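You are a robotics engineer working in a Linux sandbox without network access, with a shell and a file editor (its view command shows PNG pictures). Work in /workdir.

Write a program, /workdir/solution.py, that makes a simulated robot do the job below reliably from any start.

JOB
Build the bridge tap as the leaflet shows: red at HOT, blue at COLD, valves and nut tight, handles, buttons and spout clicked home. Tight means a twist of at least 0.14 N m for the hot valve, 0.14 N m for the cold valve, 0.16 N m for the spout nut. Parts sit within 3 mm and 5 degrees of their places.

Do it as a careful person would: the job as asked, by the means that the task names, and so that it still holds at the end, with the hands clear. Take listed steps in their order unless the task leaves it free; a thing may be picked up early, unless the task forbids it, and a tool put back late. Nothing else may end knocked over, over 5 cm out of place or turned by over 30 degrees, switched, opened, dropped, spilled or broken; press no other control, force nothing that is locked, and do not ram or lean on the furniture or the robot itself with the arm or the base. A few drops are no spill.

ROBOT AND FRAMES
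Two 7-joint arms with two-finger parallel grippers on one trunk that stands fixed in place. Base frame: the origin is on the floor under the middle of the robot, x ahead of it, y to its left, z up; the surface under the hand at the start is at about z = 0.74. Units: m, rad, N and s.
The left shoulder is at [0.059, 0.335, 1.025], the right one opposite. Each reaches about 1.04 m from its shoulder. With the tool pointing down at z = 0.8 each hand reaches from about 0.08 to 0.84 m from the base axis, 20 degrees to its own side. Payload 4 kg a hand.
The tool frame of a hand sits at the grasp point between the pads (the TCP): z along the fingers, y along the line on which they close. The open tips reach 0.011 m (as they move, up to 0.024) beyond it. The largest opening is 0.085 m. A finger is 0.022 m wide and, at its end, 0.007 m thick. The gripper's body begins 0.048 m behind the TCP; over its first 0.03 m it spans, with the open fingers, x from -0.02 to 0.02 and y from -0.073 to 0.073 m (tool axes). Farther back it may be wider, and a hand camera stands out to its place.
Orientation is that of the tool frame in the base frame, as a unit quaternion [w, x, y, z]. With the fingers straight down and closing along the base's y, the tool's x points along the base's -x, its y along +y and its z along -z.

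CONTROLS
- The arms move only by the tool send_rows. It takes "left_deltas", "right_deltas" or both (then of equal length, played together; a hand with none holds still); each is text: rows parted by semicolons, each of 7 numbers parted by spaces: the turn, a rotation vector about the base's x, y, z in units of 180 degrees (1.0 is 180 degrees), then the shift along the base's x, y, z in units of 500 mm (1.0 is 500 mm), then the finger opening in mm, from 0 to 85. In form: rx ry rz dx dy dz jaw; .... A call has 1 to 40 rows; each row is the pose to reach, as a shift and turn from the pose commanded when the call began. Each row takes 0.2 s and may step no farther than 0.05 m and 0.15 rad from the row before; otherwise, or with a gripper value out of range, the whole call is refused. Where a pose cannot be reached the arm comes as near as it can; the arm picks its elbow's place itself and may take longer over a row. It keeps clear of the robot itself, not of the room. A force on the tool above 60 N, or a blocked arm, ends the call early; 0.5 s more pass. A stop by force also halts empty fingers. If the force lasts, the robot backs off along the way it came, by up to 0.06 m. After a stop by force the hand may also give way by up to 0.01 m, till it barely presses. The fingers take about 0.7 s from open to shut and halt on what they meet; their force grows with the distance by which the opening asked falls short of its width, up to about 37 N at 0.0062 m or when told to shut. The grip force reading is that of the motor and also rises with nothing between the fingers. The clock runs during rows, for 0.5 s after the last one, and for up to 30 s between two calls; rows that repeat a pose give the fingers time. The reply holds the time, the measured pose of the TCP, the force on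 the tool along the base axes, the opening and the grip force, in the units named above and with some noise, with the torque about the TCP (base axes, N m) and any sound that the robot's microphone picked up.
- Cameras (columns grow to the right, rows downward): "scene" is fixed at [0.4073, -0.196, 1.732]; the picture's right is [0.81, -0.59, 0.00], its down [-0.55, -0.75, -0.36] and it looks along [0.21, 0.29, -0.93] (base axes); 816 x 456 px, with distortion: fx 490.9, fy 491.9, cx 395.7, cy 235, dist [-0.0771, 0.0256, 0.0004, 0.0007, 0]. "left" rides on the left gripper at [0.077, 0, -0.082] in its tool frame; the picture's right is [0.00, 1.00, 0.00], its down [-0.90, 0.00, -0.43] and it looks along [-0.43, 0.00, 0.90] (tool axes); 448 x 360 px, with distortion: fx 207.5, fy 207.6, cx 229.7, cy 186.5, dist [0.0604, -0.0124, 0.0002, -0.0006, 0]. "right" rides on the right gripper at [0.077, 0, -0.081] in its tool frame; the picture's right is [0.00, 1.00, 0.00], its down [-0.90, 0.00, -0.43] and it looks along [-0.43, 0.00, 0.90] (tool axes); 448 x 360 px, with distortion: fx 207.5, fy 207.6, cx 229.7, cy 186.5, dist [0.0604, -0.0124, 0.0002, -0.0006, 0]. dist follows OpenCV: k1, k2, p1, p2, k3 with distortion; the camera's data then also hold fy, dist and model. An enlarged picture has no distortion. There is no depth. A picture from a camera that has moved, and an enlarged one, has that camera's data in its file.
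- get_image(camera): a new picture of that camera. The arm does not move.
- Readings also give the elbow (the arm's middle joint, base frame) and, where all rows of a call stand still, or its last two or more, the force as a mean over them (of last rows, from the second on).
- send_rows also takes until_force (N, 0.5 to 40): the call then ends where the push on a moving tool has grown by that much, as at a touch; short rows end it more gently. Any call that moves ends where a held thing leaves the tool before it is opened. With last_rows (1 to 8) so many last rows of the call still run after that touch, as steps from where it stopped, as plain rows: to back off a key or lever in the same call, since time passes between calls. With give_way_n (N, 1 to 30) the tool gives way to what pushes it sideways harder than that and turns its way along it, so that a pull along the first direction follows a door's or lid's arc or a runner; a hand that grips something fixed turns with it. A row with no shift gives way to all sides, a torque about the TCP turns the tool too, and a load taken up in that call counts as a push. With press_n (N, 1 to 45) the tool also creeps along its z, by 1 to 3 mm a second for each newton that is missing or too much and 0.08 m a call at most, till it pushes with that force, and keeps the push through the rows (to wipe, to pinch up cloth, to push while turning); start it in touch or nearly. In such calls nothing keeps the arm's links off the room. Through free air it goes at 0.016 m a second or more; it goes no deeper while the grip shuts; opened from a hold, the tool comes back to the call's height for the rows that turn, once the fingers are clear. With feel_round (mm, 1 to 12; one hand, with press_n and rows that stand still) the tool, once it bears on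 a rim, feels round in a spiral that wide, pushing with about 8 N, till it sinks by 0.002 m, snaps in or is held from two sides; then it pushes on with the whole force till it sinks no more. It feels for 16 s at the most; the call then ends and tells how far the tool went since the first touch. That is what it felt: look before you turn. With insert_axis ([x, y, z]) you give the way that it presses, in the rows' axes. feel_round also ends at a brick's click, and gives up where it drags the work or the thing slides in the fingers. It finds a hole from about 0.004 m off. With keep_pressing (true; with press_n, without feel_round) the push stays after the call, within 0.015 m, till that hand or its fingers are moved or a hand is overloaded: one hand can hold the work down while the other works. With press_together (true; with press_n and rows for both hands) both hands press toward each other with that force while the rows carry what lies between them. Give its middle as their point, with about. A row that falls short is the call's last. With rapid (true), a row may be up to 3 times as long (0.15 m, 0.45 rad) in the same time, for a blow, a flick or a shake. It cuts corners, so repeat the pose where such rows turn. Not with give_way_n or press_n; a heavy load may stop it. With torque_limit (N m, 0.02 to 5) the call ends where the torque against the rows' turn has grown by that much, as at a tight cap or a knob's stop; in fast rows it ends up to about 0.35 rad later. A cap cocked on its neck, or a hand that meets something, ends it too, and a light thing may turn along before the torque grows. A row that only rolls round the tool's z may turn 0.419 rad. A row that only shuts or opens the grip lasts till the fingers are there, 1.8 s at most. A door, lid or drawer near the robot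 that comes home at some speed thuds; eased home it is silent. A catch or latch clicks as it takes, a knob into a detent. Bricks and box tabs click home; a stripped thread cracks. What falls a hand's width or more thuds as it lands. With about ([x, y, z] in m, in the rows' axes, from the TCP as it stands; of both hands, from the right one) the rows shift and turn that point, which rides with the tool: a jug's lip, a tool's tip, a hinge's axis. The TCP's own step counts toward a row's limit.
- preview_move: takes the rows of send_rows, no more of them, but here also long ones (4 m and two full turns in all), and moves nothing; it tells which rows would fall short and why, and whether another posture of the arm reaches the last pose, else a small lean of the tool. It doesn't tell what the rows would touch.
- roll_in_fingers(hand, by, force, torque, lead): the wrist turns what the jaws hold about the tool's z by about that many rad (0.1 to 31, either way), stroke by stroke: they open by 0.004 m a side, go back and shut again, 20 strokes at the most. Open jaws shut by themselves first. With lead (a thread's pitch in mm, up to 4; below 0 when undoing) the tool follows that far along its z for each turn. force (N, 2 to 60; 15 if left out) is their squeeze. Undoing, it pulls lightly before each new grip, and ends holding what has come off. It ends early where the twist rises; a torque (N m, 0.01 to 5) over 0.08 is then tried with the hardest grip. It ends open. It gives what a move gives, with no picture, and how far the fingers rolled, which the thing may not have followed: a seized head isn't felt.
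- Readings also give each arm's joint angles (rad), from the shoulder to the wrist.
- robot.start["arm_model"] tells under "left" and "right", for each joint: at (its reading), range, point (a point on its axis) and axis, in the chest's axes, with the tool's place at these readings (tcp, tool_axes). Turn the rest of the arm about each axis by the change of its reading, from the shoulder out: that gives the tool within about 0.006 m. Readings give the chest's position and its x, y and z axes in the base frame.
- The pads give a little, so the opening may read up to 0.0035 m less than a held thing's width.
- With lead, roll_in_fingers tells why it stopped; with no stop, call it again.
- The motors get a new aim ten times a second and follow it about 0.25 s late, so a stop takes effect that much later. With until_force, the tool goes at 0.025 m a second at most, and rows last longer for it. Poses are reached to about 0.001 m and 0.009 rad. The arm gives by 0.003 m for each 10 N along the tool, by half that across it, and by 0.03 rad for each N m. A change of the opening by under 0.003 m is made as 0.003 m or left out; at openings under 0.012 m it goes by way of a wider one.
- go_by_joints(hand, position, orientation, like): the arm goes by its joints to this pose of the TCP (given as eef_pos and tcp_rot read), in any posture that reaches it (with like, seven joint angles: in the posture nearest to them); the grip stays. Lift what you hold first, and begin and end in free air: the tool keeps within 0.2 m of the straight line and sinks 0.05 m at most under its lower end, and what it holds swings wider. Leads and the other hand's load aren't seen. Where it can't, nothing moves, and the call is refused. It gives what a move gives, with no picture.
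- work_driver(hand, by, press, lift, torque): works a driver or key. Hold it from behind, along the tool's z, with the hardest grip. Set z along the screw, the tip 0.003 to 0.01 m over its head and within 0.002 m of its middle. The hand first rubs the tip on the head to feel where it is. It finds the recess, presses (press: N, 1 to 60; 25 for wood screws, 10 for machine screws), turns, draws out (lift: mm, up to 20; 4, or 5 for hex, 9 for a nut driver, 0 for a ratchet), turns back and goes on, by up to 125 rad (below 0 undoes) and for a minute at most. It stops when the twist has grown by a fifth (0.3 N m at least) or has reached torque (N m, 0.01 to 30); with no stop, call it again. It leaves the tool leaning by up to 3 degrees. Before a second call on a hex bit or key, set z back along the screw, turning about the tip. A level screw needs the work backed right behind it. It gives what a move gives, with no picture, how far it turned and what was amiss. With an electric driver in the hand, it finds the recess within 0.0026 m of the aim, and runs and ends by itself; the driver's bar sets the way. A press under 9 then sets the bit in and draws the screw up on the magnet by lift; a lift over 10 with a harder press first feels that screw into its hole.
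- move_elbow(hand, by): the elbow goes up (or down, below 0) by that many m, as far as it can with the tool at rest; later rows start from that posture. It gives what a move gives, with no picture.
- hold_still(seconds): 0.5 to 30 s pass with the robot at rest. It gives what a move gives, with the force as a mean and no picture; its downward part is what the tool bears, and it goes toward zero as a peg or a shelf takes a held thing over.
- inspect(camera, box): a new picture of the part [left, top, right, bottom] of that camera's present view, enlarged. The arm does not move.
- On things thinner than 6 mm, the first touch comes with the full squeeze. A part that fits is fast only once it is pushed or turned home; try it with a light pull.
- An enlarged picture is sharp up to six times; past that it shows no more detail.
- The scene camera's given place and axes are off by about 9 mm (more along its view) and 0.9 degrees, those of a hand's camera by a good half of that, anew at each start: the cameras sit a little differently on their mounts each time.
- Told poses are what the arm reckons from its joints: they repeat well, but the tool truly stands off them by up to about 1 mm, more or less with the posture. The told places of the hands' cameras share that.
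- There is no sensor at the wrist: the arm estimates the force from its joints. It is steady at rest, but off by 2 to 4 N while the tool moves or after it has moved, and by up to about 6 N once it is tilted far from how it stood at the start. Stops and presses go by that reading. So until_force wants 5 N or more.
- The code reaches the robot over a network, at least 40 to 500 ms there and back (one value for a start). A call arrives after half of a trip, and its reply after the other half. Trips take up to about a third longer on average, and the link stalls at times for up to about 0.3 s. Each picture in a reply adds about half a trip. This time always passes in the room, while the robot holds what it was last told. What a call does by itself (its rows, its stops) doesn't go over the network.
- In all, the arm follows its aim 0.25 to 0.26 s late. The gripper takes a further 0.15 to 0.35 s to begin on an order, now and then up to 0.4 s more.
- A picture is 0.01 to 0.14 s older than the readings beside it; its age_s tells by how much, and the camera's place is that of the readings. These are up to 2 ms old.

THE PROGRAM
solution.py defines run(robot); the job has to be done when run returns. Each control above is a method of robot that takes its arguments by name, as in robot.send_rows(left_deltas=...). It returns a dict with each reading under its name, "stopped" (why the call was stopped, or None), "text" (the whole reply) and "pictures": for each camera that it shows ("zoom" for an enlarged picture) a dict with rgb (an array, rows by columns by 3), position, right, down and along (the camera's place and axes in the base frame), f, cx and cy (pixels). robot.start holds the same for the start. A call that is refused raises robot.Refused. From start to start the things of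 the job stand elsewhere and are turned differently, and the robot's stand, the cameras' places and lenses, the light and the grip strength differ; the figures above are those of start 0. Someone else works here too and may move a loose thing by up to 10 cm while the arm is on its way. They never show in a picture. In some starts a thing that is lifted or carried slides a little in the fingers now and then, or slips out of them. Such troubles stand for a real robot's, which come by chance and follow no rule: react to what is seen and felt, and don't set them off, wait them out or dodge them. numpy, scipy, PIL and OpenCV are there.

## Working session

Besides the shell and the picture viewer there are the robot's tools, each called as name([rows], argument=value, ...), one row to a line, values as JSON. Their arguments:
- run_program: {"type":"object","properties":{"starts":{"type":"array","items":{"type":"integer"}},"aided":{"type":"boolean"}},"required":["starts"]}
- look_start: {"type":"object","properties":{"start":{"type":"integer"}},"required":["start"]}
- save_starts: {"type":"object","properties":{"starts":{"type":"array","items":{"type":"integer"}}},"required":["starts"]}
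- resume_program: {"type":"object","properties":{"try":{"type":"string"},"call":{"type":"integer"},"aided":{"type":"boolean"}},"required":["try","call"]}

Start 0 reads:
clock: 0.0
left_eef_pos: [0.4911, 0.2329, 1.0463]
left_tcp_rot: [0.0, 0.0, 1.0, 0.0]
left_force: [0.0, 0.0, 0.0]
left_wrist_torque: [0.0, 0.0, 0.0]
left_grip_width: 0.0851
left_grip_force: 0.1
left_joint angles: [-0.234, 0.405, -0.679, 1.443, 0.255, 1.382, 2.688]
left_elbow: [0.2159, 0.3739, 1.4132]
right_eef_pos: [0.4396, -0.1323, 1.0623]
right_tcp_rot: [-0.001, 0.002, 1.0, 0.0]
right_force: [0.0, 0.0, 0.0]
right_wrist_torque: [0.0, 0.0, 0.0]
right_grip_width: 0.0851
right_grip_force: 0.0
right_joint angles: [-0.016, 0.37, -0.717, 1.447, 0.241, 1.417, 2.433]
right_elbow: [0.2081, -0.339, 1.419]
chest position: [-0.0001, -0.0001, 1.0249]
chest axes: [[1.0, 0.0, 0.0], [0.0, 1.0, 0.0], [0.0, 0.0, 1.0]]
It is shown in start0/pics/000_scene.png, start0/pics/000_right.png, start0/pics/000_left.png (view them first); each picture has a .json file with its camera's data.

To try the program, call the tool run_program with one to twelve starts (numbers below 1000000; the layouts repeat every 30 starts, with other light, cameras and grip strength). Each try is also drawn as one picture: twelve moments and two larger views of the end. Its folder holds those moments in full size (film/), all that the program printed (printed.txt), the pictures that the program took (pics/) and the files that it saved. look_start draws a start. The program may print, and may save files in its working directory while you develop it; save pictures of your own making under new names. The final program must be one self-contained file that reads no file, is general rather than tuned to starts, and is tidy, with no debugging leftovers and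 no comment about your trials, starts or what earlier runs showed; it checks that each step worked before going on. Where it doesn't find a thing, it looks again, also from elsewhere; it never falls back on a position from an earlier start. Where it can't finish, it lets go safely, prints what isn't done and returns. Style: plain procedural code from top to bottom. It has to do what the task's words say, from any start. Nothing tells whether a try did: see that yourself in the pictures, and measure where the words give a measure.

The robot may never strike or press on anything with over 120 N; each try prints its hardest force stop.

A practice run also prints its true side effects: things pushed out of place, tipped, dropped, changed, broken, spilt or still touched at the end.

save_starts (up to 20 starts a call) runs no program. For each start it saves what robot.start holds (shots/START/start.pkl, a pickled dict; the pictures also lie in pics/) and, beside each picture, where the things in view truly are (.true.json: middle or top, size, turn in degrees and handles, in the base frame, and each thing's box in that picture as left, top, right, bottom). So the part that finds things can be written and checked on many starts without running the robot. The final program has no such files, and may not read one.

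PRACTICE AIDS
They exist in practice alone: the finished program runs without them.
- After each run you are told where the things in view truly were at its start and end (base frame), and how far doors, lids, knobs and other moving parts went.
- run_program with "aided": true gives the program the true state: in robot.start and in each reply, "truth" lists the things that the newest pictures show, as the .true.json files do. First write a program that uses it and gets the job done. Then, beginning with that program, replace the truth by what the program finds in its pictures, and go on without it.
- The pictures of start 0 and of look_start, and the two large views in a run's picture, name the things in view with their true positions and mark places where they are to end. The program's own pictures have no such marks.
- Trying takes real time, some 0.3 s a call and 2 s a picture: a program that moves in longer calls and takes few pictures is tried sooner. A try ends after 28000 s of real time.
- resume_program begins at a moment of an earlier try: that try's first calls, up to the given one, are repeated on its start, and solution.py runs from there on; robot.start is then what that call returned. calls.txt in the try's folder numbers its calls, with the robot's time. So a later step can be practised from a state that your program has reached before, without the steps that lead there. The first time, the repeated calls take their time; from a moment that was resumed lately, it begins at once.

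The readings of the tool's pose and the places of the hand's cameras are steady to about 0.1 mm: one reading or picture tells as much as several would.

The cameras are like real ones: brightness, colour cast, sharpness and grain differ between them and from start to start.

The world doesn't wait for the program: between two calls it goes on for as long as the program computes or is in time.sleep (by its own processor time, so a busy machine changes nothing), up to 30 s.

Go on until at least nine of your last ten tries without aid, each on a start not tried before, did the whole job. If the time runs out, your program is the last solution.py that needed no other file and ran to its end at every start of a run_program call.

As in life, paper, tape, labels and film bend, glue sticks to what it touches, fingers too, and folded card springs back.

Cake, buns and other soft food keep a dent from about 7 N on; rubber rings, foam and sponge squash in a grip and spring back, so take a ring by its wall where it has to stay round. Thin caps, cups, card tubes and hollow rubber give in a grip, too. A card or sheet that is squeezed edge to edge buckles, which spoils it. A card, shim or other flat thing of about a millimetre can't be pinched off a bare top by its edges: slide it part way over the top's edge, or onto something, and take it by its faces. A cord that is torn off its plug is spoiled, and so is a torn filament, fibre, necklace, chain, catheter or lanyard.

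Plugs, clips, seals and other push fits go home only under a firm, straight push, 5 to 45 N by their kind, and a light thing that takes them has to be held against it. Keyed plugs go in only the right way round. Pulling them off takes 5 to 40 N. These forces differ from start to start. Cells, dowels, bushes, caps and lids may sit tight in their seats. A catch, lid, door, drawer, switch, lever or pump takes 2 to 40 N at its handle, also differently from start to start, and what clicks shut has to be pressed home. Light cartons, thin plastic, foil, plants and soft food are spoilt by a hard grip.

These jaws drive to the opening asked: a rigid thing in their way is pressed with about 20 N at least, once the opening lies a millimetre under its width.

```bash
cd /workdir; ls -laR . | head -50; cat start0/pics/*.json; nproc; free -g; python3 -V
```

```text
.:
total 16
drwxr-xr-x  4 agent agent 4096 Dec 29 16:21 .
drwxr-xr-x 22 root  root  4096 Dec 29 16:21 ..
drwxr-xr-x  2 agent agent 4096 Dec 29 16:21 pics
drwxr-xr-x  3 agent agent 4096 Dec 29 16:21 start0

./pics:
total 8
drwxr-xr-x 2 agent agent 4096 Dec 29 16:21 .
drwxr-xr-x 4 agent agent 4096 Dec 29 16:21 ..

./start0:
total 12
drwxr-xr-x 3 agent agent 4096 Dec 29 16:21 .
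drwxr-xr-x 4 agent agent 4096 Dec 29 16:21 ..
drwxr-xr-x 2 agent agent 4096 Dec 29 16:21 pics

./start0/pics:
total 1020
drwxr-xr-x 2 agent agent   4096 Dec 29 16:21 .
drwxr-xr-x 3 agent agent   4096 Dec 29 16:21 ..
-rw-r--r-- 1 agent agent    274 Jan  1  1970 000_left.json
-rw-r--r-- 1 agent agent 220077 Jan  1  1970 000_left.png
-rw-r--r-- 1 agent agent    275 Jan  1  1970 000_right.json
-rw-r--r-- 1 agent agent 234414 Jan  1  1970 000_right.png
-rw-r--r-- 1 agent agent    275 Jan  1  1970 000_scene.json
-rw-r--r-- 1 agent agent 561774 Jan  1  1970 000_scene.png
{"position": [0.4139, 0.2328, 1.1279], "right": [0.0003, 1.0, 0.0008], "down": [0.9025, -0.0007, 0.4308], "along": [0.4308, 0.0006, -0.9025], "f": 207.5, "cx": 229.7, "cy": 186.5, "fy": 207.6, "dist": [0.0604, -0.0124, 0.0002, -0.0006, 0], "model": "radial", "age_s": 0.027}{"position": [0.3623, -0.1311, 1.1439], "right": [0.0032, 1.0, 0.0018], "down": [0.9039, -0.0037, 0.4278], "along": [0.4278, 0.0002, -0.9039], "f": 207.5, "cx": 229.7, "cy": 186.5, "fy": 207.6, "dist": [0.0604, -0.0124, 0.0002, -0.0006, 0], "model": "radial", "age_s": 0.048}{"position": [0.4073, -0.196, 1.732], "right": [0.8054, -0.5928, 0.0], "down": [-0.5539, -0.7525, -0.3562], "along": [0.2112, 0.2869, -0.9344], "f": 490.9, "cx": 395.7, "cy": 235.0, "fy": 491.9, "dist": [-0.0771, 0.0256, 0.0004, 0.0007, 0], "model": "radial", "age_s": 0.055}2
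               total        used        free      shared  buff/cache   available
Mem:               3           0           3           0           0           3
Swap:              0           0           0
Python 3.13.15
```

View /workdir/start0/pics/000_scene.png

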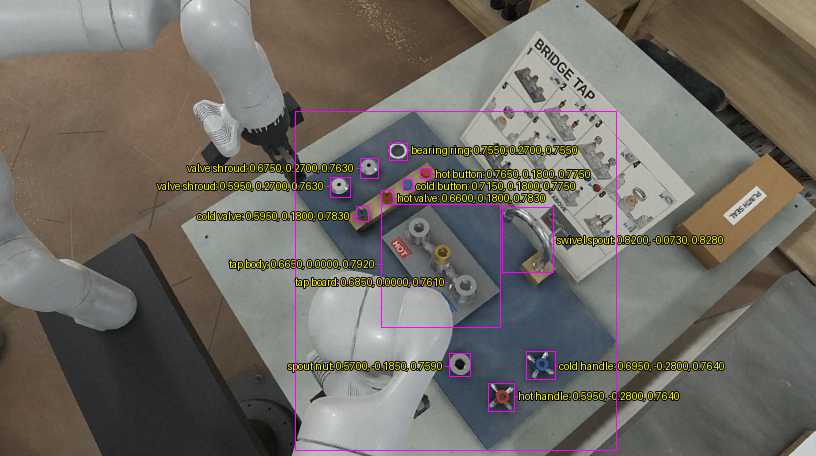

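View /workdir/start0/pics/000_right.png

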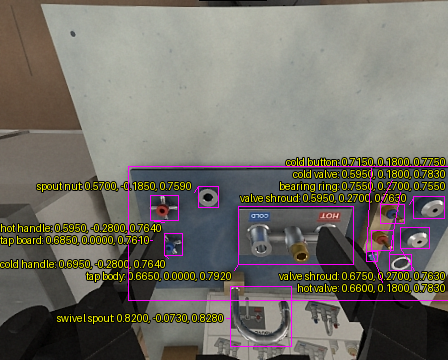

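View /workdir/start0/pics/000_left.png

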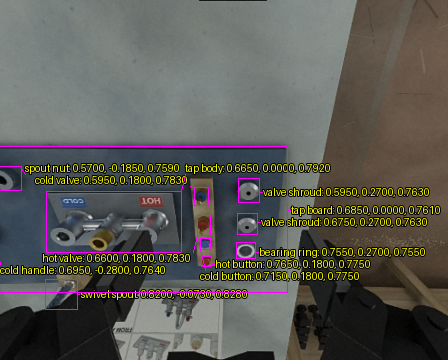

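save_starts(starts=[0,1,2,3,4,5,6,7,8,9,10,11,12,13,14,15,16,17,18,19])

```text
shots/0: start.pkl, pics/000_scene.true.json, pics/000_right.true.json, pics/000_left.true.json
shots/1: start.pkl, pics/000_scene.true.json, pics/000_right.true.json, pics/000_left.true.json
shots/2: start.pkl, pics/000_scene.true.json, pics/000_right.true.json, pics/000_left.true.json
shots/3: start.pkl, pics/000_scene.true.json, pics/000_right.true.json, pics/000_left.true.json
shots/4: start.pkl, pics/000_scene.true.json, pics/000_right.true.json, pics/000_left.true.json
shots/5: start.pkl, pics/000_scene.true.json, pics/000_right.true.json, pics/000_left.true.json
shots/6: start.pkl, pics/000_scene.true.json, pics/000_right.true.json, pics/000_left.true.json
shots/7: start.pkl, pics/000_scene.true.json, pics/000_right.true.json, pics/000_left.true.json
shots/8: start.pkl, pics/000_scene.true.json, pics/000_right.true.json, pics/000_left.true.json
shots/9: start.pkl, pics/000_scene.true.json, pics/000_right.true.json, pics/000_left.true.json
shots/10: start.pkl, pics/000_scene.true.json, pics/000_right.true.json, pics/000_left.true.json
shots/11: start.pkl, pics/000_scene.true.json, pics/000_right.true.json, pics/000_left.true.json
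shots/12: start.pkl, pics/000_scene.true.json, pics/000_right.true.json, pics/000_left.true.json
shots/13: start.pkl, pics/000_scene.true.json, pics/000_right.true.json, pics/000_left.true.json
shots/14: start.pkl, pics/000_scene.true.json, pics/000_right.true.json, pics/000_left.true.json
shots/15: start.pkl, pics/000_scene.true.json, pics/000_right.true.json, pics/000_left.true.json
shots/16: start.pkl, pics/000_scene.true.json, pics/000_right.true.json, pics/000_left.true.json
shots/17: start.pkl, pics/000_scene.true.json, pics/000_right.true.json, pics/000_left.true.json
shots/18: start.pkl, pics/000_scene.true.json, pics/000_right.true.json, pics/000_left.true.json
shots/19: start.pkl, pics/000_scene.true.json, pics/000_right.true.json, pics/000_left.true.json
```

look_start(start=1)

```text
clock: 0.0
left_eef_pos: [0.4791, 0.2556, 1.0218]
left_tcp_rot: [-0.001, 0.0, 1.0, -0.001]
left_force: [0.0, 0.0, 0.0]
left_wrist_torque: [0.0, 0.0, 0.0]
left_grip_width: 0.0853
left_grip_force: 0.1
left_joint angles: [-0.143, 0.34, -0.436, 1.56, 0.145, 1.274, 2.827]
left_elbow: [0.196, 0.3561, 1.422]
right_eef_pos: [0.5177, -0.1656, 1.036]
right_tcp_rot: [0.0, 0.0, 1.0, 0.0]
right_force: [0.0, 0.0, 0.0]
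right_wrist_torque: [0.0, 0.0, 0.0]
right_grip_width: 0.0853
right_grip_force: 0.0
right_joint angles: [-0.115, 0.555, -0.805, 1.307, 0.393, 1.438, 2.478]
right_elbow: [0.276, -0.3622, 1.385]
chest position: [0.0, -0.0, 1.0248]
chest axes: [[1.0, -0.0002, 0.0], [0.0002, 1.0, 0.0], [0.0, 0.0, 1.0]]
pictures: runs/002_start1/pics/000_scene.png, runs/002_start1/pics/000_right.png, runs/002_start1/pics/000_left.png
```

```bash
cd /workdir; ls shots/0 shots/0/pics; cat shots/0/pics/000_scene.true.json; echo; python3 -c "
import pickle
d=pickle.load(open('shots/0/start.pkl','rb'))
for k,v in d.items():
    if k=='pictures':
        for c,p in v.items(): print(c,{a:(b if a!='rgb' else b.shape) for a,b in p.items()})
    else: print(k,repr(v))
"; pip list 2>/dev/null
```

```text
shots/0:
pics
start.pkl

shots/0/pics:
000_left.json
000_left.png
000_left.true.json
000_right.json
000_right.png
000_right.true.json
000_scene.json
000_scene.png
000_scene.true.json
{"time_s": 0.0, "things": [{"name": "valve shroud", "centre": [0.595, 0.27, 0.763], "size": [0.041, 0.041, 0.024], "yaw": -90.0, "tilt": 0, "foot_top_z": [0.751, 0.775], "box": [330, 177, 350, 197]}, {"name": "valve shroud", "centre": [0.675, 0.27, 0.763], "size": [0.041, 0.041, 0.024], "yaw": -90.0, "tilt": 0, "foot_top_z": [0.751, 0.775], "box": [360, 158, 378, 178]}, {"name": "bearing ring", "centre": [0.755, 0.27, 0.755], "size": [0.042, 0.042, 0.008], "yaw": -90.0, "tilt": 0, "foot_top_z": [0.751, 0.759], "box": [389, 143, 407, 160]}, {"name": "hot valve", "centre": [0.66, 0.18, 0.783], "size": [0.027, 0.023, 0.06], "yaw": -90.0, "tilt": 0, "foot_top_z": [0.753, 0.813], "box": [381, 190, 393, 204]}, {"name": "hot handle", "centre": [0.595, -0.28, 0.764], "size": [0.058, 0.058, 0.026], "yaw": -90.0, "tilt": 0, "foot_top_z":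 [0.751, 0.777], "box": [488, 383, 514, 411]}, {"name": "hot button", "centre": [0.765, 0.18, 0.775], "size": [0.022, 0.022, 0.016], "yaw": -90.0, "tilt": 0, "foot_top_z": [0.767, 0.783], "box": [420, 168, 431, 178]}, {"name": "cold valve", "centre": [0.595, 0.18, 0.783], "size": [0.027, 0.023, 0.06], "yaw": -90.0, "tilt": 0, "foot_top_z": [0.753, 0.813], "box": [356, 206, 368, 221]}, {"name": "cold handle", "centre": [0.695, -0.28, 0.764], "size": [0.058, 0.058, 0.026], "yaw": -70.0, "tilt": 0, "foot_top_z": [0.751, 0.777], "box": [526, 351, 555, 379]}, {"name": "cold button", "centre": [0.715, 0.18, 0.775], "size": [0.022, 0.022, 0.016], "yaw": -90.0, "tilt": 0, "foot_top_z": [0.767, 0.783], "box": [403, 179, 412, 190]}, {"name": "spout nut", "centre": [0.57, -0.185, 0.759], "size": [0.041, 0.041, 0.016], "yaw": -90.0, "tilt": 0, "foot_top_z": [0.751, 0.767], "box": [449, 353, 470, 376]}, {"name": "swivel spout", "centre": [0.82, -0.073, 0.828], "size": [0.025, 0.134, 0.155], "yaw": 180.0, "tilt": 2, "foot_top_z": [0.748, 0.908], "box": [502, 207, 553, 272]}, {"name": "tap body", "centre": [0.665, 0.0, 0.792], "size": [0.24, 0.13, 0.083], "yaw": -90.0, "tilt": 0, "foot_top_z": [0.751, 0.834], "box": [381, 204, 500, 327]}, {"name": "tap board", "centre": [0.685, 0.0, 0.761], "size": [0.68, 0.34, 0.042], "yaw": -90.0, "tilt": 0, "foot_top_z": [0.74, 0.782], "box": [295, 111, 616, 450]}]}
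stopped None
text 'clock: 0.0\nleft_eef_pos: [0.4911, 0.2329, 1.0463]\nleft_tcp_rot: [0.0, 0.0, 1.0, 0.0]\nleft_force: [0.0, 0.0, 0.0]\nleft_wrist_torque: [0.0, 0.0, 0.0]\nleft_grip_width: 0.0851\nleft_grip_force: 0.1\nleft_joint angles: [-0.234, 0.405, -0.679, 1.443, 0.255, 1.382, 2.688]\nleft_elbow: [0.2159, 0.3739, 1.4132]\nright_eef_pos: [0.4396, -0.1323, 1.0623]\nright_tcp_rot: [-0.001, 0.002, 1.0, 0.0]\nright_force: [0.0, 0.0, 0.0]\nright_wrist_torque: [0.0, 0.0, 0.0]\nright_grip_width: 0.0851\nright_grip_force: 0.0\nright_joint angles: [-0.016, 0.37, -0.717, 1.447, 0.241, 1.417, 2.433]\nright_elbow: [0.2081, -0.339, 1.419]\nchest position: [-0.0001, -0.0001, 1.0249]\nchest axes: [[1.0, 0.0, 0.0], [0.0, 1.0, 0.0], [0.0, 0.0, 1.0]]'
clock 0.0
left_eef_pos [0.4911, 0.2329, 1.0463]
left_tcp_rot [0.0, 0.0, 1.0, 0.0]
left_force [0.0, 0.0, 0.0]
left_wrist_torque [0.0, 0.0, 0.0]
left_grip_width 0.0851
left_grip_force 0.1
left_joint angles [-0.234, 0.405, -0.679, 1.443, 0.255, 1.382, 2.688]
left_elbow [0.2159, 0.3739, 1.4132]
right_eef_pos [0.4396, -0.1323, 1.0623]
right_tcp_rot [-0.001, 0.002, 1.0, 0.0]
right_force [0.0, 0.0, 0.0]
right_wrist_torque [0.0, 0.0, 0.0]
right_grip_width 0.0851
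right_grip_force 0.0
right_joint angles [-0.016, 0.37, -0.717, 1.447, 0.241, 1.417, 2.433]
right_elbow [0.2081, -0.339, 1.419]
chest position [-0.0001, -0.0001, 1.0249]
chest axes [[1.0, 0.0, 0.0], [0.0, 1.0, 0.0], [0.0, 0.0, 1.0]]
scene {'position': array([ 0.4073, -0.196 ,  1.732 ]), 'right': array([ 0.8054, -0.5928,  0.    ]), 'down': array([-0.5539, -0.7525, -0.3562]), 'along': array([ 0.2112,  0.2869, -0.9344]), 'f': 490.9, 'cx': 395.7, 'cy': 235.0, 'fy': 491.9, 'dist': array([-0.0771,  0.0256,  0.0004,  0.0007,  0.    ]), 'model': 'radial', 'age_s': 0.055, 'rgb': (456, 816, 3)}
right {'position': array([ 0.3623, -0.1311,  1.1439]), 'right': array([0.0032, 1.    , 0.0018]), 'down': array([ 0.9039, -0.0037,  0.4278]), 'along': array([ 4.278e-01,  2.000e-04, -9.039e-01]), 'f': 207.5, 'cx': 229.7, 'cy': 186.5, 'fy': 207.6, 'dist': array([ 0.0604, -0.0124,  0.0002, -0.0006,  0.    ]), 'model': 'radial', 'age_s': 0.048, 'rgb': (360, 448, 3)}
left {'position': array([0.4139, 0.2328, 1.1279]), 'right': array([3.e-04, 1.e+00, 8.e-04]), 'down': array([ 9.025e-01, -7.000e-04,  4.308e-01]), 'along': array([ 4.308e-01,  6.000e-04, -9.025e-01]), 'f': 207.5, 'cx': 229.7, 'cy': 186.5, 'fy': 207.6, 'dist': array([ 0.0604, -0.0124,  0.0002, -0.0006,  0.    ]), 'model': 'radial', 'age_s': 0.027, 'rgb': (360, 448, 3)}
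arm_model {'left': {'at': [-0.23353, 0.40457, -0.67876, 1.44409, 0.25447, 1.3816, 2.68851], 'range': [[-3.05433, 3.05433], [-2.19911, 2.19911], [-3.05433, 3.05433], [0.03491, 2.53073], [-3.05433, 3.05433], [-2.04204, 2.04204], [-3.05433, 3.05433]], 'point': [[0.06, 0.33, -0.1284], [0.0588, 0.3352, 0.0], [0.1379, 0.3606, 0.1934], [0.216, 0.3741, 0.3884], [0.3976, 0.2788, 0.3508], [0.4911, 0.233, 0.3309], [0.4911, 0.2329, 0.1634]], 'axis': [[0.0, 0.0, -1.0], [-0.2314, 0.9729, 0.0], [0.383, 0.0911, 0.9192], [0.3813, 0.8908, -0.2472], [0.883, -0.4301, -0.1878], [0.4379, 0.899, 0.0002], [0.0003, 0.0, -1.0]], 'slides': [False, False, False, False, False, False, False], 'tcp': [0.4911, 0.2329, 0.0214], 'tool_axes': [[-1.0, 0.0002, -0.0003], [0.0002, 1.0, 0.0], [0.0003, 0.0, -1.0]]}, 'right': {'at': [-0.01536, 0.36949, -0.71716, 1.44618, 0.24016, 1.41738, 2.43334], 'range': [[-3.05433, 3.05433], [-2.19911, 2.19911], [-3.05433, 3.05433], [0.03491, 2.53073], [-3.05433, 3.05433], [-2.04204, 2.04204], [-3.05433, 3.05433]], 'point': [[0.06, -0.33, -0.1284], [0.0599, -0.3354, 0.0], [0.1358, -0.3429, 0.1962], [0.2079, -0.3392, 0.3939], [0.3609, -0.2008, 0.3633], [0.4404, -0.1328, 0.3469], [0.4399, -0.1326, 0.1795]], 'axis': [[0.0, 0.0, 1.0], [0.0154, 0.9999, 0.0], [-0.361, 0.0056, -0.9325], [-0.6012, 0.7631, 0.2373], [-0.7523, -0.6406, 0.1541], [-0.6481, 0.7616, 0.0023], [0.0026, -0.0009, 1.0]], 'slides': [False, False, False, False, False, False, False], 'tcp': [0.4395, -0.1324, 0.0374], 'tool_axes': [[-1.0, 0.0032, 0.0026], [0.0032, 1.0, 0.0009], [-0.0026, 0.0009, -1.0]]}}
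```

View /workdir/runs/002_start1/pics/000_scene.png

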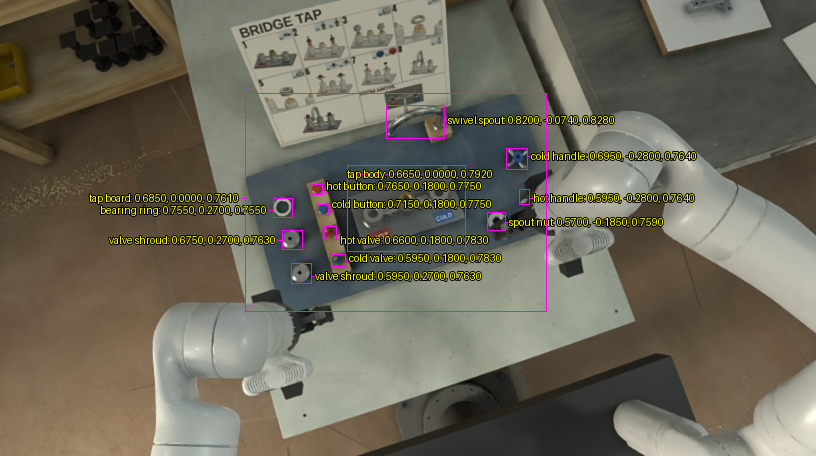

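save_starts(starts=[20,21,22,23,24,25,26,27,28,29])

```text
shots/20: start.pkl, pics/000_scene.true.json, pics/000_right.true.json, pics/000_left.true.json
shots/21: start.pkl, pics/000_scene.true.json, pics/000_right.true.json, pics/000_left.true.json
shots/22: start.pkl, pics/000_scene.true.json, pics/000_right.true.json, pics/000_left.true.json
shots/23: start.pkl, pics/000_scene.true.json, pics/000_right.true.json, pics/000_left.true.json
shots/24: start.pkl, pics/000_scene.true.json, pics/000_right.true.json, pics/000_left.true.json
shots/25: start.pkl, pics/000_scene.true.json, pics/000_right.true.json, pics/000_left.true.json
shots/26: start.pkl, pics/000_scene.true.json, pics/000_right.true.json, pics/000_left.true.json
shots/27: start.pkl, pics/000_scene.true.json, pics/000_right.true.json, pics/000_left.true.json
shots/28: start.pkl, pics/000_scene.true.json, pics/000_right.true.json, pics/000_left.true.json
shots/29: start.pkl, pics/000_scene.true.json, pics/000_right.true.json, pics/000_left.true.json
```

```bash
cd /workdir; python3 -c "
import json,pickle,numpy as np
for s in range(30):
    th={}
    for c in ['scene','left','right']:
        d=json.load(open(f'shots/{s}/pics/000_{c}.true.json'))
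        for t in d['things']:
            th[(t['name'],tuple(t['centre']))]=t
    d=pickle.load(open(f'shots/{s}/start.pkl','rb'))
    print('---',s,d['left_eef_pos'],d['right_eef_pos'],d['chest position'],d['pictures']['scene']['position'],d['pictures']['scene']['rgb'].shape,d['pictures']['left']['rgb'].shape,d['pictures']['left']['f'])
    print('; '.join(f\"{k[0]} {k[1]} {t['yaw']}\" for k,t in sorted(th.items())))
"
python3 -c "
from PIL import Image
for g in range(3):
    im=Image.new('RGB',(1632,456*5))
    for i in range(10):
        s=g*10+i
        im.paste(Image.open(f'/workdir/shots/{s}/pics/000_scene.png'),((i%2)*816,(i//2)*456))
    im.save(f'/workdir/pics/m{g}.png')
"
```

```text
--- 0 [0.4911, 0.2329, 1.0463] [0.4396, -0.1323, 1.0623] [-0.0001, -0.0001, 1.0249] [ 0.4073 -0.196   1.732 ] (456, 816, 3) (360, 448, 3) 207.5
bearing ring (0.755, 0.27, 0.755) -90.0; cold button (0.715, 0.18, 0.775) -90.0; cold handle (0.695, -0.28, 0.764) -70.0; cold valve (0.595, 0.18, 0.783) -90.0; hot button (0.765, 0.18, 0.775) -90.0; hot handle (0.595, -0.28, 0.764) -90.0; hot valve (0.66, 0.18, 0.783) -90.0; spout nut (0.57, -0.185, 0.759) -90.0; swivel spout (0.82, -0.073, 0.828) 180.0; tap board (0.685, 0.0, 0.761) -90.0; tap body (0.665, 0.0, 0.792) -90.0; valve shroud (0.595, 0.27, 0.763) -90.0; valve shroud (0.675, 0.27, 0.763) -90.0
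--- 1 [0.4791, 0.2556, 1.0218] [0.5177, -0.1656, 1.036] [0.0, -0.0, 1.0248] [0.4619 0.08   1.7643] (456, 816, 3) (360, 448, 3) 207.5
bearing ring (0.755, 0.27, 0.755) -90.0; cold button (0.715, 0.18, 0.775) -90.0; cold handle (0.695, -0.28, 0.764) -70.0; cold valve (0.595, 0.18, 0.783) -90.0; hot button (0.765, 0.18, 0.775) -90.0; hot handle (0.595, -0.28, 0.764) -90.0; hot valve (0.66, 0.18, 0.783) -90.0; spout nut (0.57, -0.185, 0.759) -90.0; swivel spout (0.82, -0.074, 0.828) 180.0; tap board (0.685, 0.0, 0.761) -90.0; tap body (0.665, 0.0, 0.792) -90.0; valve shroud (0.595, 0.27, 0.763) -90.0; valve shroud (0.675, 0.27, 0.763) -90.0
--- 2 [0.4465, 0.3097, 1.0461] [0.4336, -0.1527, 1.1049] [-0.0001, -0.0, 1.025] [ 0.5016 -0.0181  1.7503] (456, 816, 3) (360, 448, 3) 207.5
bearing ring (0.755, 0.27, 0.755) -90.0; cold button (0.715, 0.18, 0.775) -90.0; cold handle (0.695, -0.28, 0.764) -70.0; cold valve (0.595, 0.18, 0.783) -90.0; hot button (0.765, 0.18, 0.775) -90.0; hot handle (0.595, -0.28, 0.764) -90.0; hot valve (0.66, 0.18, 0.783) -90.0; spout nut (0.57, -0.185, 0.759) -90.0; swivel spout (0.82, -0.073, 0.828) 180.0; tap body (0.665, 0.0, 0.792) -90.0; valve shroud (0.595, 0.27, 0.763) -90.0; valve shroud (0.675, 0.27, 0.763) -90.0
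--- 3 [0.4457, 0.3119, 1.0851] [0.5164, -0.1693, 1.0369] [0.0, -0.0, 1.0247] [0.511  0.2206 1.7554] (456, 816, 3) (360, 448, 3) 207.5
bearing ring (0.755, 0.27, 0.755) -90.0; cold button (0.715, 0.18, 0.775) -90.0; cold handle (0.695, -0.28, 0.764) -70.0; cold valve (0.595, 0.18, 0.783) -90.0; hot button (0.765, 0.18, 0.775) -90.0; hot handle (0.595, -0.28, 0.764) -90.0; hot valve (0.66, 0.18, 0.783) -90.0; spout nut (0.57, -0.185, 0.759) -90.0; swivel spout (0.82, -0.074, 0.828) 180.0; tap board (0.685, 0.0, 0.761) -90.0; tap body (0.665, 0.0, 0.792) -90.0; valve shroud (0.595, 0.27, 0.763) -90.0; valve shroud (0.675, 0.27, 0.763) -90.0
--- 4 [0.4199, 0.1868, 1.0997] [0.4428, -0.1233, 1.0514] [-0.0001, 0.0, 1.0247] [ 0.4058 -0.1552  1.7581] (456, 816, 3) (360, 448, 3) 207.5
bearing ring (0.755, 0.27, 0.755) -90.0; cold button (0.715, 0.18, 0.775) -90.0; cold handle (0.695, -0.28, 0.764) -70.0; cold valve (0.595, 0.18, 0.783) -90.0; hot button (0.765, 0.18, 0.775) -90.0; hot handle (0.595, -0.28, 0.764) -90.0; hot valve (0.66, 0.18, 0.783) -90.0; spout nut (0.57, -0.185, 0.759) -90.0; swivel spout (0.82, -0.073, 0.828) 180.0; tap board (0.685, 0.0, 0.761) -90.0; tap body (0.665, 0.0, 0.792) -90.0; valve shroud (0.595, 0.27, 0.763) -90.0; valve shroud (0.675, 0.27, 0.763) -90.0
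--- 5 [0.475, 0.2648, 1.0793] [0.5225, -0.1473, 1.0267] [-0.0001, -0.0001, 1.0248] [0.4551 0.1088 1.7427] (456, 816, 3) (360, 448, 3) 207.5
bearing ring (0.755, 0.27, 0.755) -90.0; cold button (0.715, 0.18, 0.775) -90.0; cold handle (0.695, -0.28, 0.764) -70.0; cold valve (0.595, 0.18, 0.783) -90.0; hot button (0.765, 0.18, 0.775) -90.0; hot handle (0.595, -0.28, 0.764) -90.0; hot valve (0.66, 0.18, 0.783) -90.0; spout nut (0.57, -0.185, 0.759) -90.0; swivel spout (0.82, -0.074, 0.828) 180.0; tap board (0.685, 0.0, 0.761) -90.0; tap body (0.665, 0.0, 0.792) -90.0; valve shroud (0.595, 0.27, 0.763) -90.0; valve shroud (0.675, 0.27, 0.763) -90.0
--- 6 [0.5093, 0.3205, 1.0717] [0.4323, -0.1549, 1.0703] [-0.0001, -0.0, 1.0251] [0.3675 0.1957 1.7251] (456, 816, 3) (360, 448, 3) 207.5
bearing ring (0.755, 0.27, 0.755) -90.0; cold button (0.715, 0.18, 0.775) -90.0; cold handle (0.695, -0.28, 0.764) -70.0; cold valve (0.595, 0.18, 0.783) -90.0; hot button (0.765, 0.18, 0.775) -90.0; hot handle (0.595, -0.28, 0.764) -90.0; hot valve (0.66, 0.18, 0.783) -90.0; spout nut (0.57, -0.185, 0.759) -90.0; swivel spout (0.82, -0.074, 0.828) 180.0; tap board (0.685, 0.0, 0.761) -90.0; tap body (0.665, 0.0, 0.792) -90.0; valve shroud (0.595, 0.27, 0.763) -90.0; valve shroud (0.675, 0.27, 0.763) -90.0
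--- 7 [0.4959, 0.3279, 1.064] [0.433, -0.1542, 1.1136] [0.0, -0.0001, 1.0248] [0.3539 0.0816 1.7179] (456, 816, 3) (360, 448, 3) 207.5
bearing ring (0.755, 0.27, 0.755) -90.0; cold button (0.715, 0.18, 0.775) -90.0; cold handle (0.695, -0.28, 0.764) -70.0; cold valve (0.595, 0.18, 0.783) -90.0; hot button (0.765, 0.18, 0.775) -90.0; hot handle (0.595, -0.28, 0.764) -90.0; hot valve (0.66, 0.18, 0.783) -90.0; spout nut (0.57, -0.185, 0.759) -90.0; swivel spout (0.82, -0.074, 0.828) 180.0; tap body (0.665, 0.0, 0.792) -90.0; valve shroud (0.595, 0.27, 0.763) -90.0; valve shroud (0.675, 0.27, 0.763) -90.0
--- 8 [0.4926, 0.2301, 1.0354] [0.5134, -0.1781, 1.0454] [0.0001, -0.0001, 1.0248] [ 0.4447 -0.0074  1.768 ] (456, 816, 3) (360, 448, 3) 207.5
bearing ring (0.755, 0.27, 0.755) -90.0; cold button (0.715, 0.18, 0.775) -90.0; cold handle (0.695, -0.28, 0.764) -70.0; cold valve (0.595, 0.18, 0.783) -90.0; hot button (0.765, 0.18, 0.775) -90.0; hot handle (0.595, -0.28, 0.764) -90.0; hot valve (0.66, 0.18, 0.783) -90.0; spout nut (0.57, -0.185, 0.759) -90.0; swivel spout (0.82, -0.074, 0.828) 180.0; tap board (0.685, 0.0, 0.761) -90.0; tap body (0.665, 0.0, 0.792) -90.0; valve shroud (0.595, 0.27, 0.763) -90.0; valve shroud (0.675, 0.27, 0.763) -90.0
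--- 9 [0.4486, 0.3069, 1.0825] [0.4515, -0.0853, 1.0965] [-0.0, -0.0001, 1.0247] [ 0.4856 -0.2348  1.7265] (456, 816, 3) (360, 448, 3) 207.5
bearing ring (0.755, 0.27, 0.755) -90.0; cold button (0.715, 0.18, 0.775) -90.0; cold handle (0.695, -0.28, 0.764) -70.0; cold valve (0.595, 0.18, 0.783) -90.0; hot button (0.765, 0.18, 0.775) -90.0; hot handle (0.595, -0.28, 0.764) -90.0; hot valve (0.66, 0.18, 0.783) -90.0; spout nut (0.57, -0.185, 0.759) -90.0; swivel spout (0.82, -0.074, 0.828) 180.0; tap board (0.685, 0.0, 0.761) -90.0; tap body (0.665, 0.0, 0.792) -90.0; valve shroud (0.595, 0.27, 0.763) -90.0; valve shroud (0.675, 0.27, 0.763) -90.0
--- 10 [0.47, 0.2726, 1.0249] [0.4515, -0.087, 1.0942] [-0.0003, -0.0001, 1.0248] [ 0.4627 -0.1853  1.7288] (456, 816, 3) (360, 448, 3) 207.5
bearing ring (0.755, 0.27, 0.755) -90.0; cold button (0.715, 0.18, 0.775) -90.0; cold handle (0.695, -0.28, 0.764) -70.0; cold valve (0.595, 0.18, 0.783) -90.0; hot button (0.765, 0.18, 0.775) -90.0; hot handle (0.595, -0.28, 0.764) -90.0; hot valve (0.66, 0.18, 0.783) -90.0; spout nut (0.57, -0.185, 0.759) -90.0; swivel spout (0.82, -0.074, 0.828) 180.0; tap board (0.685, 0.0, 0.761) -90.0; tap body (0.665, 0.0, 0.792) -90.0; valve shroud (0.595, 0.27, 0.763) -90.0; valve shroud (0.675, 0.27, 0.763) -90.0
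--- 11 [0.4156, 0.1964, 1.0881] [0.4475, -0.1084, 1.0715] [-0.0, -0.0001, 1.0247] [0.5052 0.1011 1.7793] (456, 816, 3) (360, 448, 3) 207.5
bearing ring (0.755, 0.27, 0.755) -90.0; cold button (0.715, 0.18, 0.775) -90.0; cold handle (0.695, -0.28, 0.764) -70.0; cold valve (0.595, 0.18, 0.783) -90.0; hot button (0.765, 0.18, 0.775) -90.0; hot handle (0.595, -0.28, 0.764) -90.0; hot valve (0.66, 0.18, 0.783) -90.0; spout nut (0.57, -0.185, 0.759) -90.0; swivel spout (0.82, -0.074, 0.828) 180.0; tap board (0.685, 0.0, 0.761) -90.0; tap body (0.665, 0.0, 0.792) -90.0; valve shroud (0.595, 0.27, 0.763) -90.0; valve shroud (0.675, 0.27, 0.763) -90.0
--- 12 [0.4781, 0.2594, 1.0396] [0.4518, -0.0861, 1.1179] [-0.0001, 0.0, 1.0248] [ 0.4671 -0.0471  1.7574] (456, 816, 3) (360, 448, 3) 207.5
bearing ring (0.755, 0.27, 0.755) -90.0; cold button (0.715, 0.18, 0.775) -90.0; cold handle (0.695, -0.28, 0.764) -70.0; cold valve (0.595, 0.18, 0.783) -90.0; hot button (0.765, 0.18, 0.775) -90.0; hot handle (0.595, -0.28, 0.764) -90.0; hot valve (0.66, 0.18, 0.783) -90.0; spout nut (0.57, -0.185, 0.759) -90.0; swivel spout (0.82, -0.074, 0.828) 180.0; tap board (0.685, 0.0, 0.761) -90.0; tap body (0.665, 0.0, 0.792) -90.0; valve shroud (0.595, 0.27, 0.763) -90.0; valve shroud (0.675, 0.27, 0.763) -90.0
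--- 13 [0.4943, 0.2263, 1.0337] [0.5158, -0.1699, 1.025] [-0.0002, -0.0001, 1.0248] [0.4799 0.0475 1.7851] (456, 816, 3) (360, 448, 3) 207.5
bearing ring (0.755, 0.27, 0.755) -90.0; cold button (0.715, 0.18, 0.775) -90.0; cold handle (0.695, -0.28, 0.764) -70.0; cold valve (0.595, 0.18, 0.783) -90.0; hot button (0.765, 0.18, 0.775) -90.0; hot handle (0.595, -0.28, 0.764) -90.0; hot valve (0.66, 0.18, 0.783) -90.0; spout nut (0.57, -0.185, 0.759) -90.0; swivel spout (0.82, -0.074, 0.828) 180.0; tap board (0.685, 0.0, 0.761) -90.0; tap body (0.665, 0.0, 0.792) -90.0; valve shroud (0.595, 0.27, 0.763) -90.0; valve shroud (0.675, 0.27, 0.763) -90.0
--- 14 [0.4715, 0.2691, 1.0537] [0.4496, -0.0972, 1.0531] [0.0002, 0.0001, 1.0249] [ 0.4847 -0.1232  1.7396] (456, 816, 3) (360, 448, 3) 207.5
bearing ring (0.755, 0.27, 0.755) -90.0; cold button (0.715, 0.18, 0.775) -90.0; cold handle (0.695, -0.28, 0.764) -70.0; cold valve (0.595, 0.18, 0.783) -90.0; hot button (0.765, 0.18, 0.775) -90.0; hot handle (0.595, -0.28, 0.764) -90.0; hot valve (0.66, 0.18, 0.783) -90.0; spout nut (0.57, -0.185, 0.759) -90.0; swivel spout (0.82, -0.074, 0.828) 180.0; tap board (0.685, 0.0, 0.761) -90.0; tap body (0.665, 0.0, 0.792) -90.0; valve shroud (0.595, 0.27, 0.763) -90.0; valve shroud (0.675, 0.27, 0.763) -90.0
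--- 15 [0.4505, 0.3041, 1.0436] [0.436, -0.1468, 1.1137] [-0.0001, -0.0, 1.0248] [ 0.3714 -0.2049  1.7254] (456, 816, 3) (360, 448, 3) 207.5
bearing ring (0.755, 0.27, 0.755) -90.0; cold button (0.715, 0.18, 0.775) -90.0; cold handle (0.695, -0.28, 0.764) -70.0; cold valve (0.595, 0.18, 0.783) -90.0; hot button (0.765, 0.18, 0.775) -90.0; hot handle (0.595, -0.28, 0.764) -90.0; hot valve (0.66, 0.18, 0.783) -90.0; spout nut (0.57, -0.185, 0.759) -90.0; swivel spout (0.82, -0.074, 0.828) 180.0; tap body (0.665, 0.0, 0.792) -90.0; valve shroud (0.595, 0.27, 0.763) -90.0; valve shroud (0.675, 0.27, 0.763) -90.0
--- 16 [0.3982, 0.2308, 1.1111] [0.5139, -0.1756, 1.021] [0.0, -0.0001, 1.0248] [0.4961 0.2199 1.7396] (456, 816, 3) (360, 448, 3) 207.5
bearing ring (0.755, 0.27, 0.755) -90.0; cold button (0.715, 0.18, 0.775) -90.0; cold handle (0.695, -0.28, 0.764) -70.0; cold valve (0.595, 0.18, 0.783) -90.0; hot button (0.765, 0.18, 0.775) -90.0; hot handle (0.595, -0.28, 0.764) -90.0; hot valve (0.66, 0.18, 0.783) -90.0; spout nut (0.57, -0.185, 0.759) -90.0; swivel spout (0.82, -0.074, 0.828) 180.0; tap board (0.685, 0.0, 0.761) -90.0; tap body (0.665, 0.0, 0.792) -90.0; valve shroud (0.595, 0.27, 0.763) -90.0; valve shroud (0.675, 0.27, 0.763) -90.0
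--- 17 [0.4702, 0.272, 1.0367] [0.5137, -0.1761, 1.0354] [0.0001, -0.0001, 1.0248] [0.4362 0.243  1.7277] (456, 816, 3) (360, 448, 3) 207.5
bearing ring (0.755, 0.27, 0.755) -90.0; cold button (0.715, 0.18, 0.775) -90.0; cold handle (0.695, -0.28, 0.764) -70.0; cold valve (0.595, 0.18, 0.783) -90.0; hot button (0.765, 0.18, 0.775) -90.0; hot handle (0.595, -0.28, 0.764) -90.0; hot valve (0.66, 0.18, 0.783) -90.0; spout nut (0.57, -0.185, 0.759) -90.0; swivel spout (0.82, -0.074, 0.828) 180.0; tap board (0.685, 0.0, 0.761) -90.0; tap body (0.665, 0.0, 0.792) -90.0; valve shroud (0.595, 0.27, 0.763) -90.0; valve shroud (0.675, 0.27, 0.763) -90.0
--- 18 [0.4542, 0.2989, 1.084] [0.4368, -0.1443, 1.1047] [-0.0001, -0.0002, 1.0249] [0.4018 0.0588 1.7316] (456, 816, 3) (360, 448, 3) 207.5
bearing ring (0.755, 0.27, 0.755) -90.0; cold button (0.715, 0.18, 0.775) -90.0; cold handle (0.695, -0.28, 0.764) -70.0; cold valve (0.595, 0.18, 0.783) -90.0; hot button (0.765, 0.18, 0.775) -90.0; hot handle (0.595, -0.28, 0.764) -90.0; hot valve (0.66, 0.18, 0.783) -90.0; spout nut (0.57, -0.185, 0.759) -90.0; swivel spout (0.82, -0.074, 0.828) 180.0; tap body (0.665, 0.0, 0.792) -90.0; valve shroud (0.595, 0.27, 0.763) -90.0; valve shroud (0.675, 0.27, 0.763) -90.0
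--- 19 [0.4173, 0.1924, 1.09] [0.5226, -0.1468, 1.0349] [-0.0002, 0.0, 1.0248] [0.5301 0.7026 1.3654] (456, 816, 3) (360, 448, 3) 207.5
bearing ring (0.755, 0.27, 0.755) -90.0; cold button (0.715, 0.18, 0.775) -90.0; cold handle (0.695, -0.28, 0.764) -70.0; cold valve (0.595, 0.18, 0.783) -90.0; hot button (0.765, 0.18, 0.775) -90.0; hot handle (0.595, -0.28, 0.764) -90.0; hot valve (0.66, 0.18, 0.783) -90.0; spout nut (0.57, -0.185, 0.759) -90.0; swivel spout (0.82, -0.074, 0.828) 180.0; tap board (0.685, 0.0, 0.761) -90.0; tap body (0.665, 0.0, 0.792) -90.0; valve shroud (0.595, 0.27, 0.763) -90.0; valve shroud (0.675, 0.27, 0.763) -90.0
--- 20 [0.4036, 0.2208, 1.0985] [0.4318, -0.1558, 1.082] [0.0, 0.0002, 1.025] [0.4676 0.0361 1.7763] (456, 816, 3) (360, 448, 3) 207.5
bearing ring (0.755, 0.27, 0.755) -90.0; cold button (0.715, 0.18, 0.775) -90.0; cold handle (0.695, -0.28, 0.764) -70.0; cold valve (0.595, 0.18, 0.783) -90.0; hot button (0.765, 0.18, 0.775) -90.0; hot handle (0.595, -0.28, 0.764) -90.0; hot valve (0.66, 0.18, 0.783) -90.0; spout nut (0.57, -0.185, 0.759) -90.0; swivel spout (0.82, -0.073, 0.828) 180.0; tap body (0.665, 0.0, 0.792) -90.0; valve shroud (0.595, 0.27, 0.763) -90.0; valve shroud (0.675, 0.27, 0.763) -90.0
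--- 21 [0.5195, 0.3515, 1.0673] [0.4473, -0.1061, 1.0737] [0.0002, -0.0001, 1.0249] [0.4122 0.0623 1.7227] (456, 816, 3) (360, 448, 3) 207.5
bearing ring (0.755, 0.27, 0.755) -90.0; cold button (0.715, 0.18, 0.775) -90.0; cold handle (0.695, -0.28, 0.764) -70.0; cold valve (0.595, 0.18, 0.783) -90.0; hot button (0.765, 0.18, 0.775) -90.0; hot handle (0.595, -0.28, 0.764) -90.0; hot valve (0.66, 0.18, 0.783) -90.0; spout nut (0.57, -0.185, 0.759) -90.0; swivel spout (0.82, -0.074, 0.828) 180.0; tap board (0.685, 0.0, 0.761) -90.0; tap body (0.665, 0.0, 0.792) -90.0; valve shroud (0.595, 0.27, 0.763) -90.0; valve shroud (0.675, 0.27, 0.763) -90.0
--- 22 [0.4568, 0.2939, 1.0738] [0.4416, -0.1277, 1.0827] [0.0001, -0.0002, 1.0248] [ 0.513  -0.0039  1.7727] (456, 816, 3) (360, 448, 3) 207.5
bearing ring (0.755, 0.27, 0.755) -90.0; cold button (0.715, 0.18, 0.775) -90.0; cold handle (0.695, -0.28, 0.764) -70.0; cold valve (0.595, 0.18, 0.783) -90.0; hot button (0.765, 0.18, 0.775) -90.0; hot handle (0.595, -0.28, 0.764) -90.0; hot valve (0.66, 0.18, 0.783) -90.0; spout nut (0.57, -0.185, 0.759) -90.0; swivel spout (0.82, -0.074, 0.828) 180.0; tap board (0.685, 0.0, 0.761) -90.0; tap body (0.665, 0.0, 0.792) -90.0; valve shroud (0.595, 0.27, 0.763) -90.0; valve shroud (0.675, 0.27, 0.763) -90.0
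--- 23 [0.4153, 0.1974, 1.0989] [0.4329, -0.1562, 1.11] [0.0001, 0.0, 1.0249] [ 0.4359 -0.0509  1.7394] (456, 816, 3) (360, 448, 3) 207.5
bearing ring (0.755, 0.27, 0.755) -90.0; cold button (0.715, 0.18, 0.775) -90.0; cold handle (0.695, -0.28, 0.764) -70.0; cold valve (0.595, 0.18, 0.783) -90.0; hot button (0.765, 0.18, 0.775) -90.0; hot handle (0.595, -0.28, 0.764) -90.0; hot valve (0.66, 0.18, 0.783) -90.0; spout nut (0.57, -0.185, 0.759) -90.0; swivel spout (0.82, -0.074, 0.828) 180.0; tap body (0.665, 0.0, 0.792) -90.0; valve shroud (0.595, 0.27, 0.763) -90.0; valve shroud (0.675, 0.27, 0.763) -90.0
--- 24 [0.4685, 0.2757, 1.0224] [0.4337, -0.1515, 1.0948] [0.0001, -0.0001, 1.0248] [0.4402 0.0695 1.7417] (456, 816, 3) (360, 448, 3) 207.5
bearing ring (0.755, 0.27, 0.755) -90.0; cold button (0.715, 0.18, 0.775) -90.0; cold handle (0.695, -0.28, 0.764) -70.0; cold valve (0.595, 0.18, 0.783) -90.0; hot button (0.765, 0.18, 0.775) -90.0; hot handle (0.595, -0.28, 0.764) -90.0; hot valve (0.66, 0.18, 0.783) -90.0; spout nut (0.57, -0.185, 0.759) -90.0; swivel spout (0.82, -0.073, 0.828) 180.0; tap board (0.685, 0.0, 0.761) -90.0; tap body (0.665, 0.0, 0.792) -90.0; valve shroud (0.595, 0.27, 0.763) -90.0; valve shroud (0.675, 0.27, 0.763) -90.0
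--- 25 [0.4728, 0.2676, 1.0181] [0.4453, -0.1155, 1.083] [0.0001, 0.0, 1.0249] [ 0.3972 -0.1983  1.704 ] (456, 816, 3) (360, 448, 3) 207.5
bearing ring (0.755, 0.27, 0.755) -90.0; cold button (0.715, 0.18, 0.775) -90.0; cold handle (0.695, -0.28, 0.764) -70.0; cold valve (0.595, 0.18, 0.783) -90.0; hot button (0.765, 0.18, 0.775) -90.0; hot handle (0.595, -0.28, 0.764) -90.0; hot valve (0.66, 0.18, 0.783) -90.0; spout nut (0.57, -0.185, 0.759) -90.0; swivel spout (0.82, -0.074, 0.828) 180.0; tap board (0.685, 0.0, 0.761) -90.0; tap body (0.665, 0.0, 0.792) -90.0; valve shroud (0.595, 0.27, 0.763) -90.0; valve shroud (0.675, 0.27, 0.763) -90.0
--- 26 [0.4851, 0.2444, 1.0503] [0.4474, -0.1048, 1.0816] [0.0001, -0.0001, 1.0248] [ 0.3809 -0.1617  1.7397] (456, 816, 3) (360, 448, 3) 207.5
bearing ring (0.755, 0.27, 0.755) -90.0; cold button (0.715, 0.18, 0.775) -90.0; cold handle (0.695, -0.28, 0.764) -70.0; cold valve (0.595, 0.18, 0.783) -90.0; hot button (0.765, 0.18, 0.775) -90.0; hot handle (0.595, -0.28, 0.764) -90.0; hot valve (0.66, 0.18, 0.783) -90.0; spout nut (0.57, -0.185, 0.759) -90.0; swivel spout (0.82, -0.074, 0.828) 180.0; tap board (0.685, 0.0, 0.761) -90.0; tap body (0.665, 0.0, 0.792) -90.0; valve shroud (0.595, 0.27, 0.763) -90.0; valve shroud (0.675, 0.27, 0.763) -90.0
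--- 27 [0.4689, 0.274, 1.0618] [0.4479, -0.1039, 1.1104] [-0.0001, -0.0002, 1.0247] [ 0.444  -0.2044  1.7317] (456, 816, 3) (360, 448, 3) 207.5
bearing ring (0.755, 0.27, 0.755) -90.0; cold button (0.715, 0.18, 0.775) -90.0; cold handle (0.695, -0.28, 0.764) -70.0; cold valve (0.595, 0.18, 0.783) -90.0; hot button (0.765, 0.18, 0.775) -90.0; hot handle (0.595, -0.28, 0.764) -90.0; hot valve (0.66, 0.18, 0.783) -90.0; spout nut (0.57, -0.185, 0.759) -90.0; swivel spout (0.82, -0.074, 0.828) 180.0; tap board (0.685, 0.0, 0.761) -90.0; tap body (0.665, 0.0, 0.792) -90.0; valve shroud (0.595, 0.27, 0.763) -90.0; valve shroud (0.675, 0.27, 0.763) -90.0
--- 28 [0.4927, 0.2288, 1.0215] [0.4452, -0.1164, 1.0492] [0.0001, 0.0001, 1.0249] [ 0.4227 -0.1579  1.7327] (456, 816, 3) (360, 448, 3) 207.5
bearing ring (0.755, 0.27, 0.755) -90.0; cold button (0.715, 0.18, 0.775) -90.0; cold handle (0.695, -0.28, 0.764) -70.0; cold valve (0.595, 0.18, 0.783) -90.0; hot button (0.765, 0.18, 0.775) -90.0; hot handle (0.595, -0.28, 0.764) -90.0; hot valve (0.66, 0.18, 0.783) -90.0; spout nut (0.57, -0.185, 0.759) -90.0; swivel spout (0.82, -0.073, 0.828) 180.0; tap board (0.685, 0.0, 0.761) -90.0; tap body (0.665, 0.0, 0.792) -90.0; valve shroud (0.595, 0.27, 0.763) -90.0; valve shroud (0.675, 0.27, 0.763) -90.0
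--- 29 [0.4167, 0.1959, 1.1042] [0.45, -0.093, 1.1168] [-0.0001, 0.0001, 1.0249] [ 0.4902 -0.0439  1.7666] (456, 816, 3) (360, 448, 3) 207.5
bearing ring (0.755, 0.27, 0.755) -90.0; cold button (0.715, 0.18, 0.775) -90.0; cold handle (0.695, -0.28, 0.764) -70.0; cold valve (0.595, 0.18, 0.783) -90.0; hot button (0.765, 0.18, 0.775) -90.0; hot handle (0.595, -0.28, 0.764) -90.0; hot valve (0.66, 0.18, 0.783) -90.0; spout nut (0.57, -0.185, 0.759) -90.0; swivel spout (0.82, -0.074, 0.828) 180.0; tap body (0.665, 0.0, 0.792) -90.0; valve shroud (0.595, 0.27, 0.763) -90.0; valve shroud (0.675, 0.27, 0.763) -90.0
```

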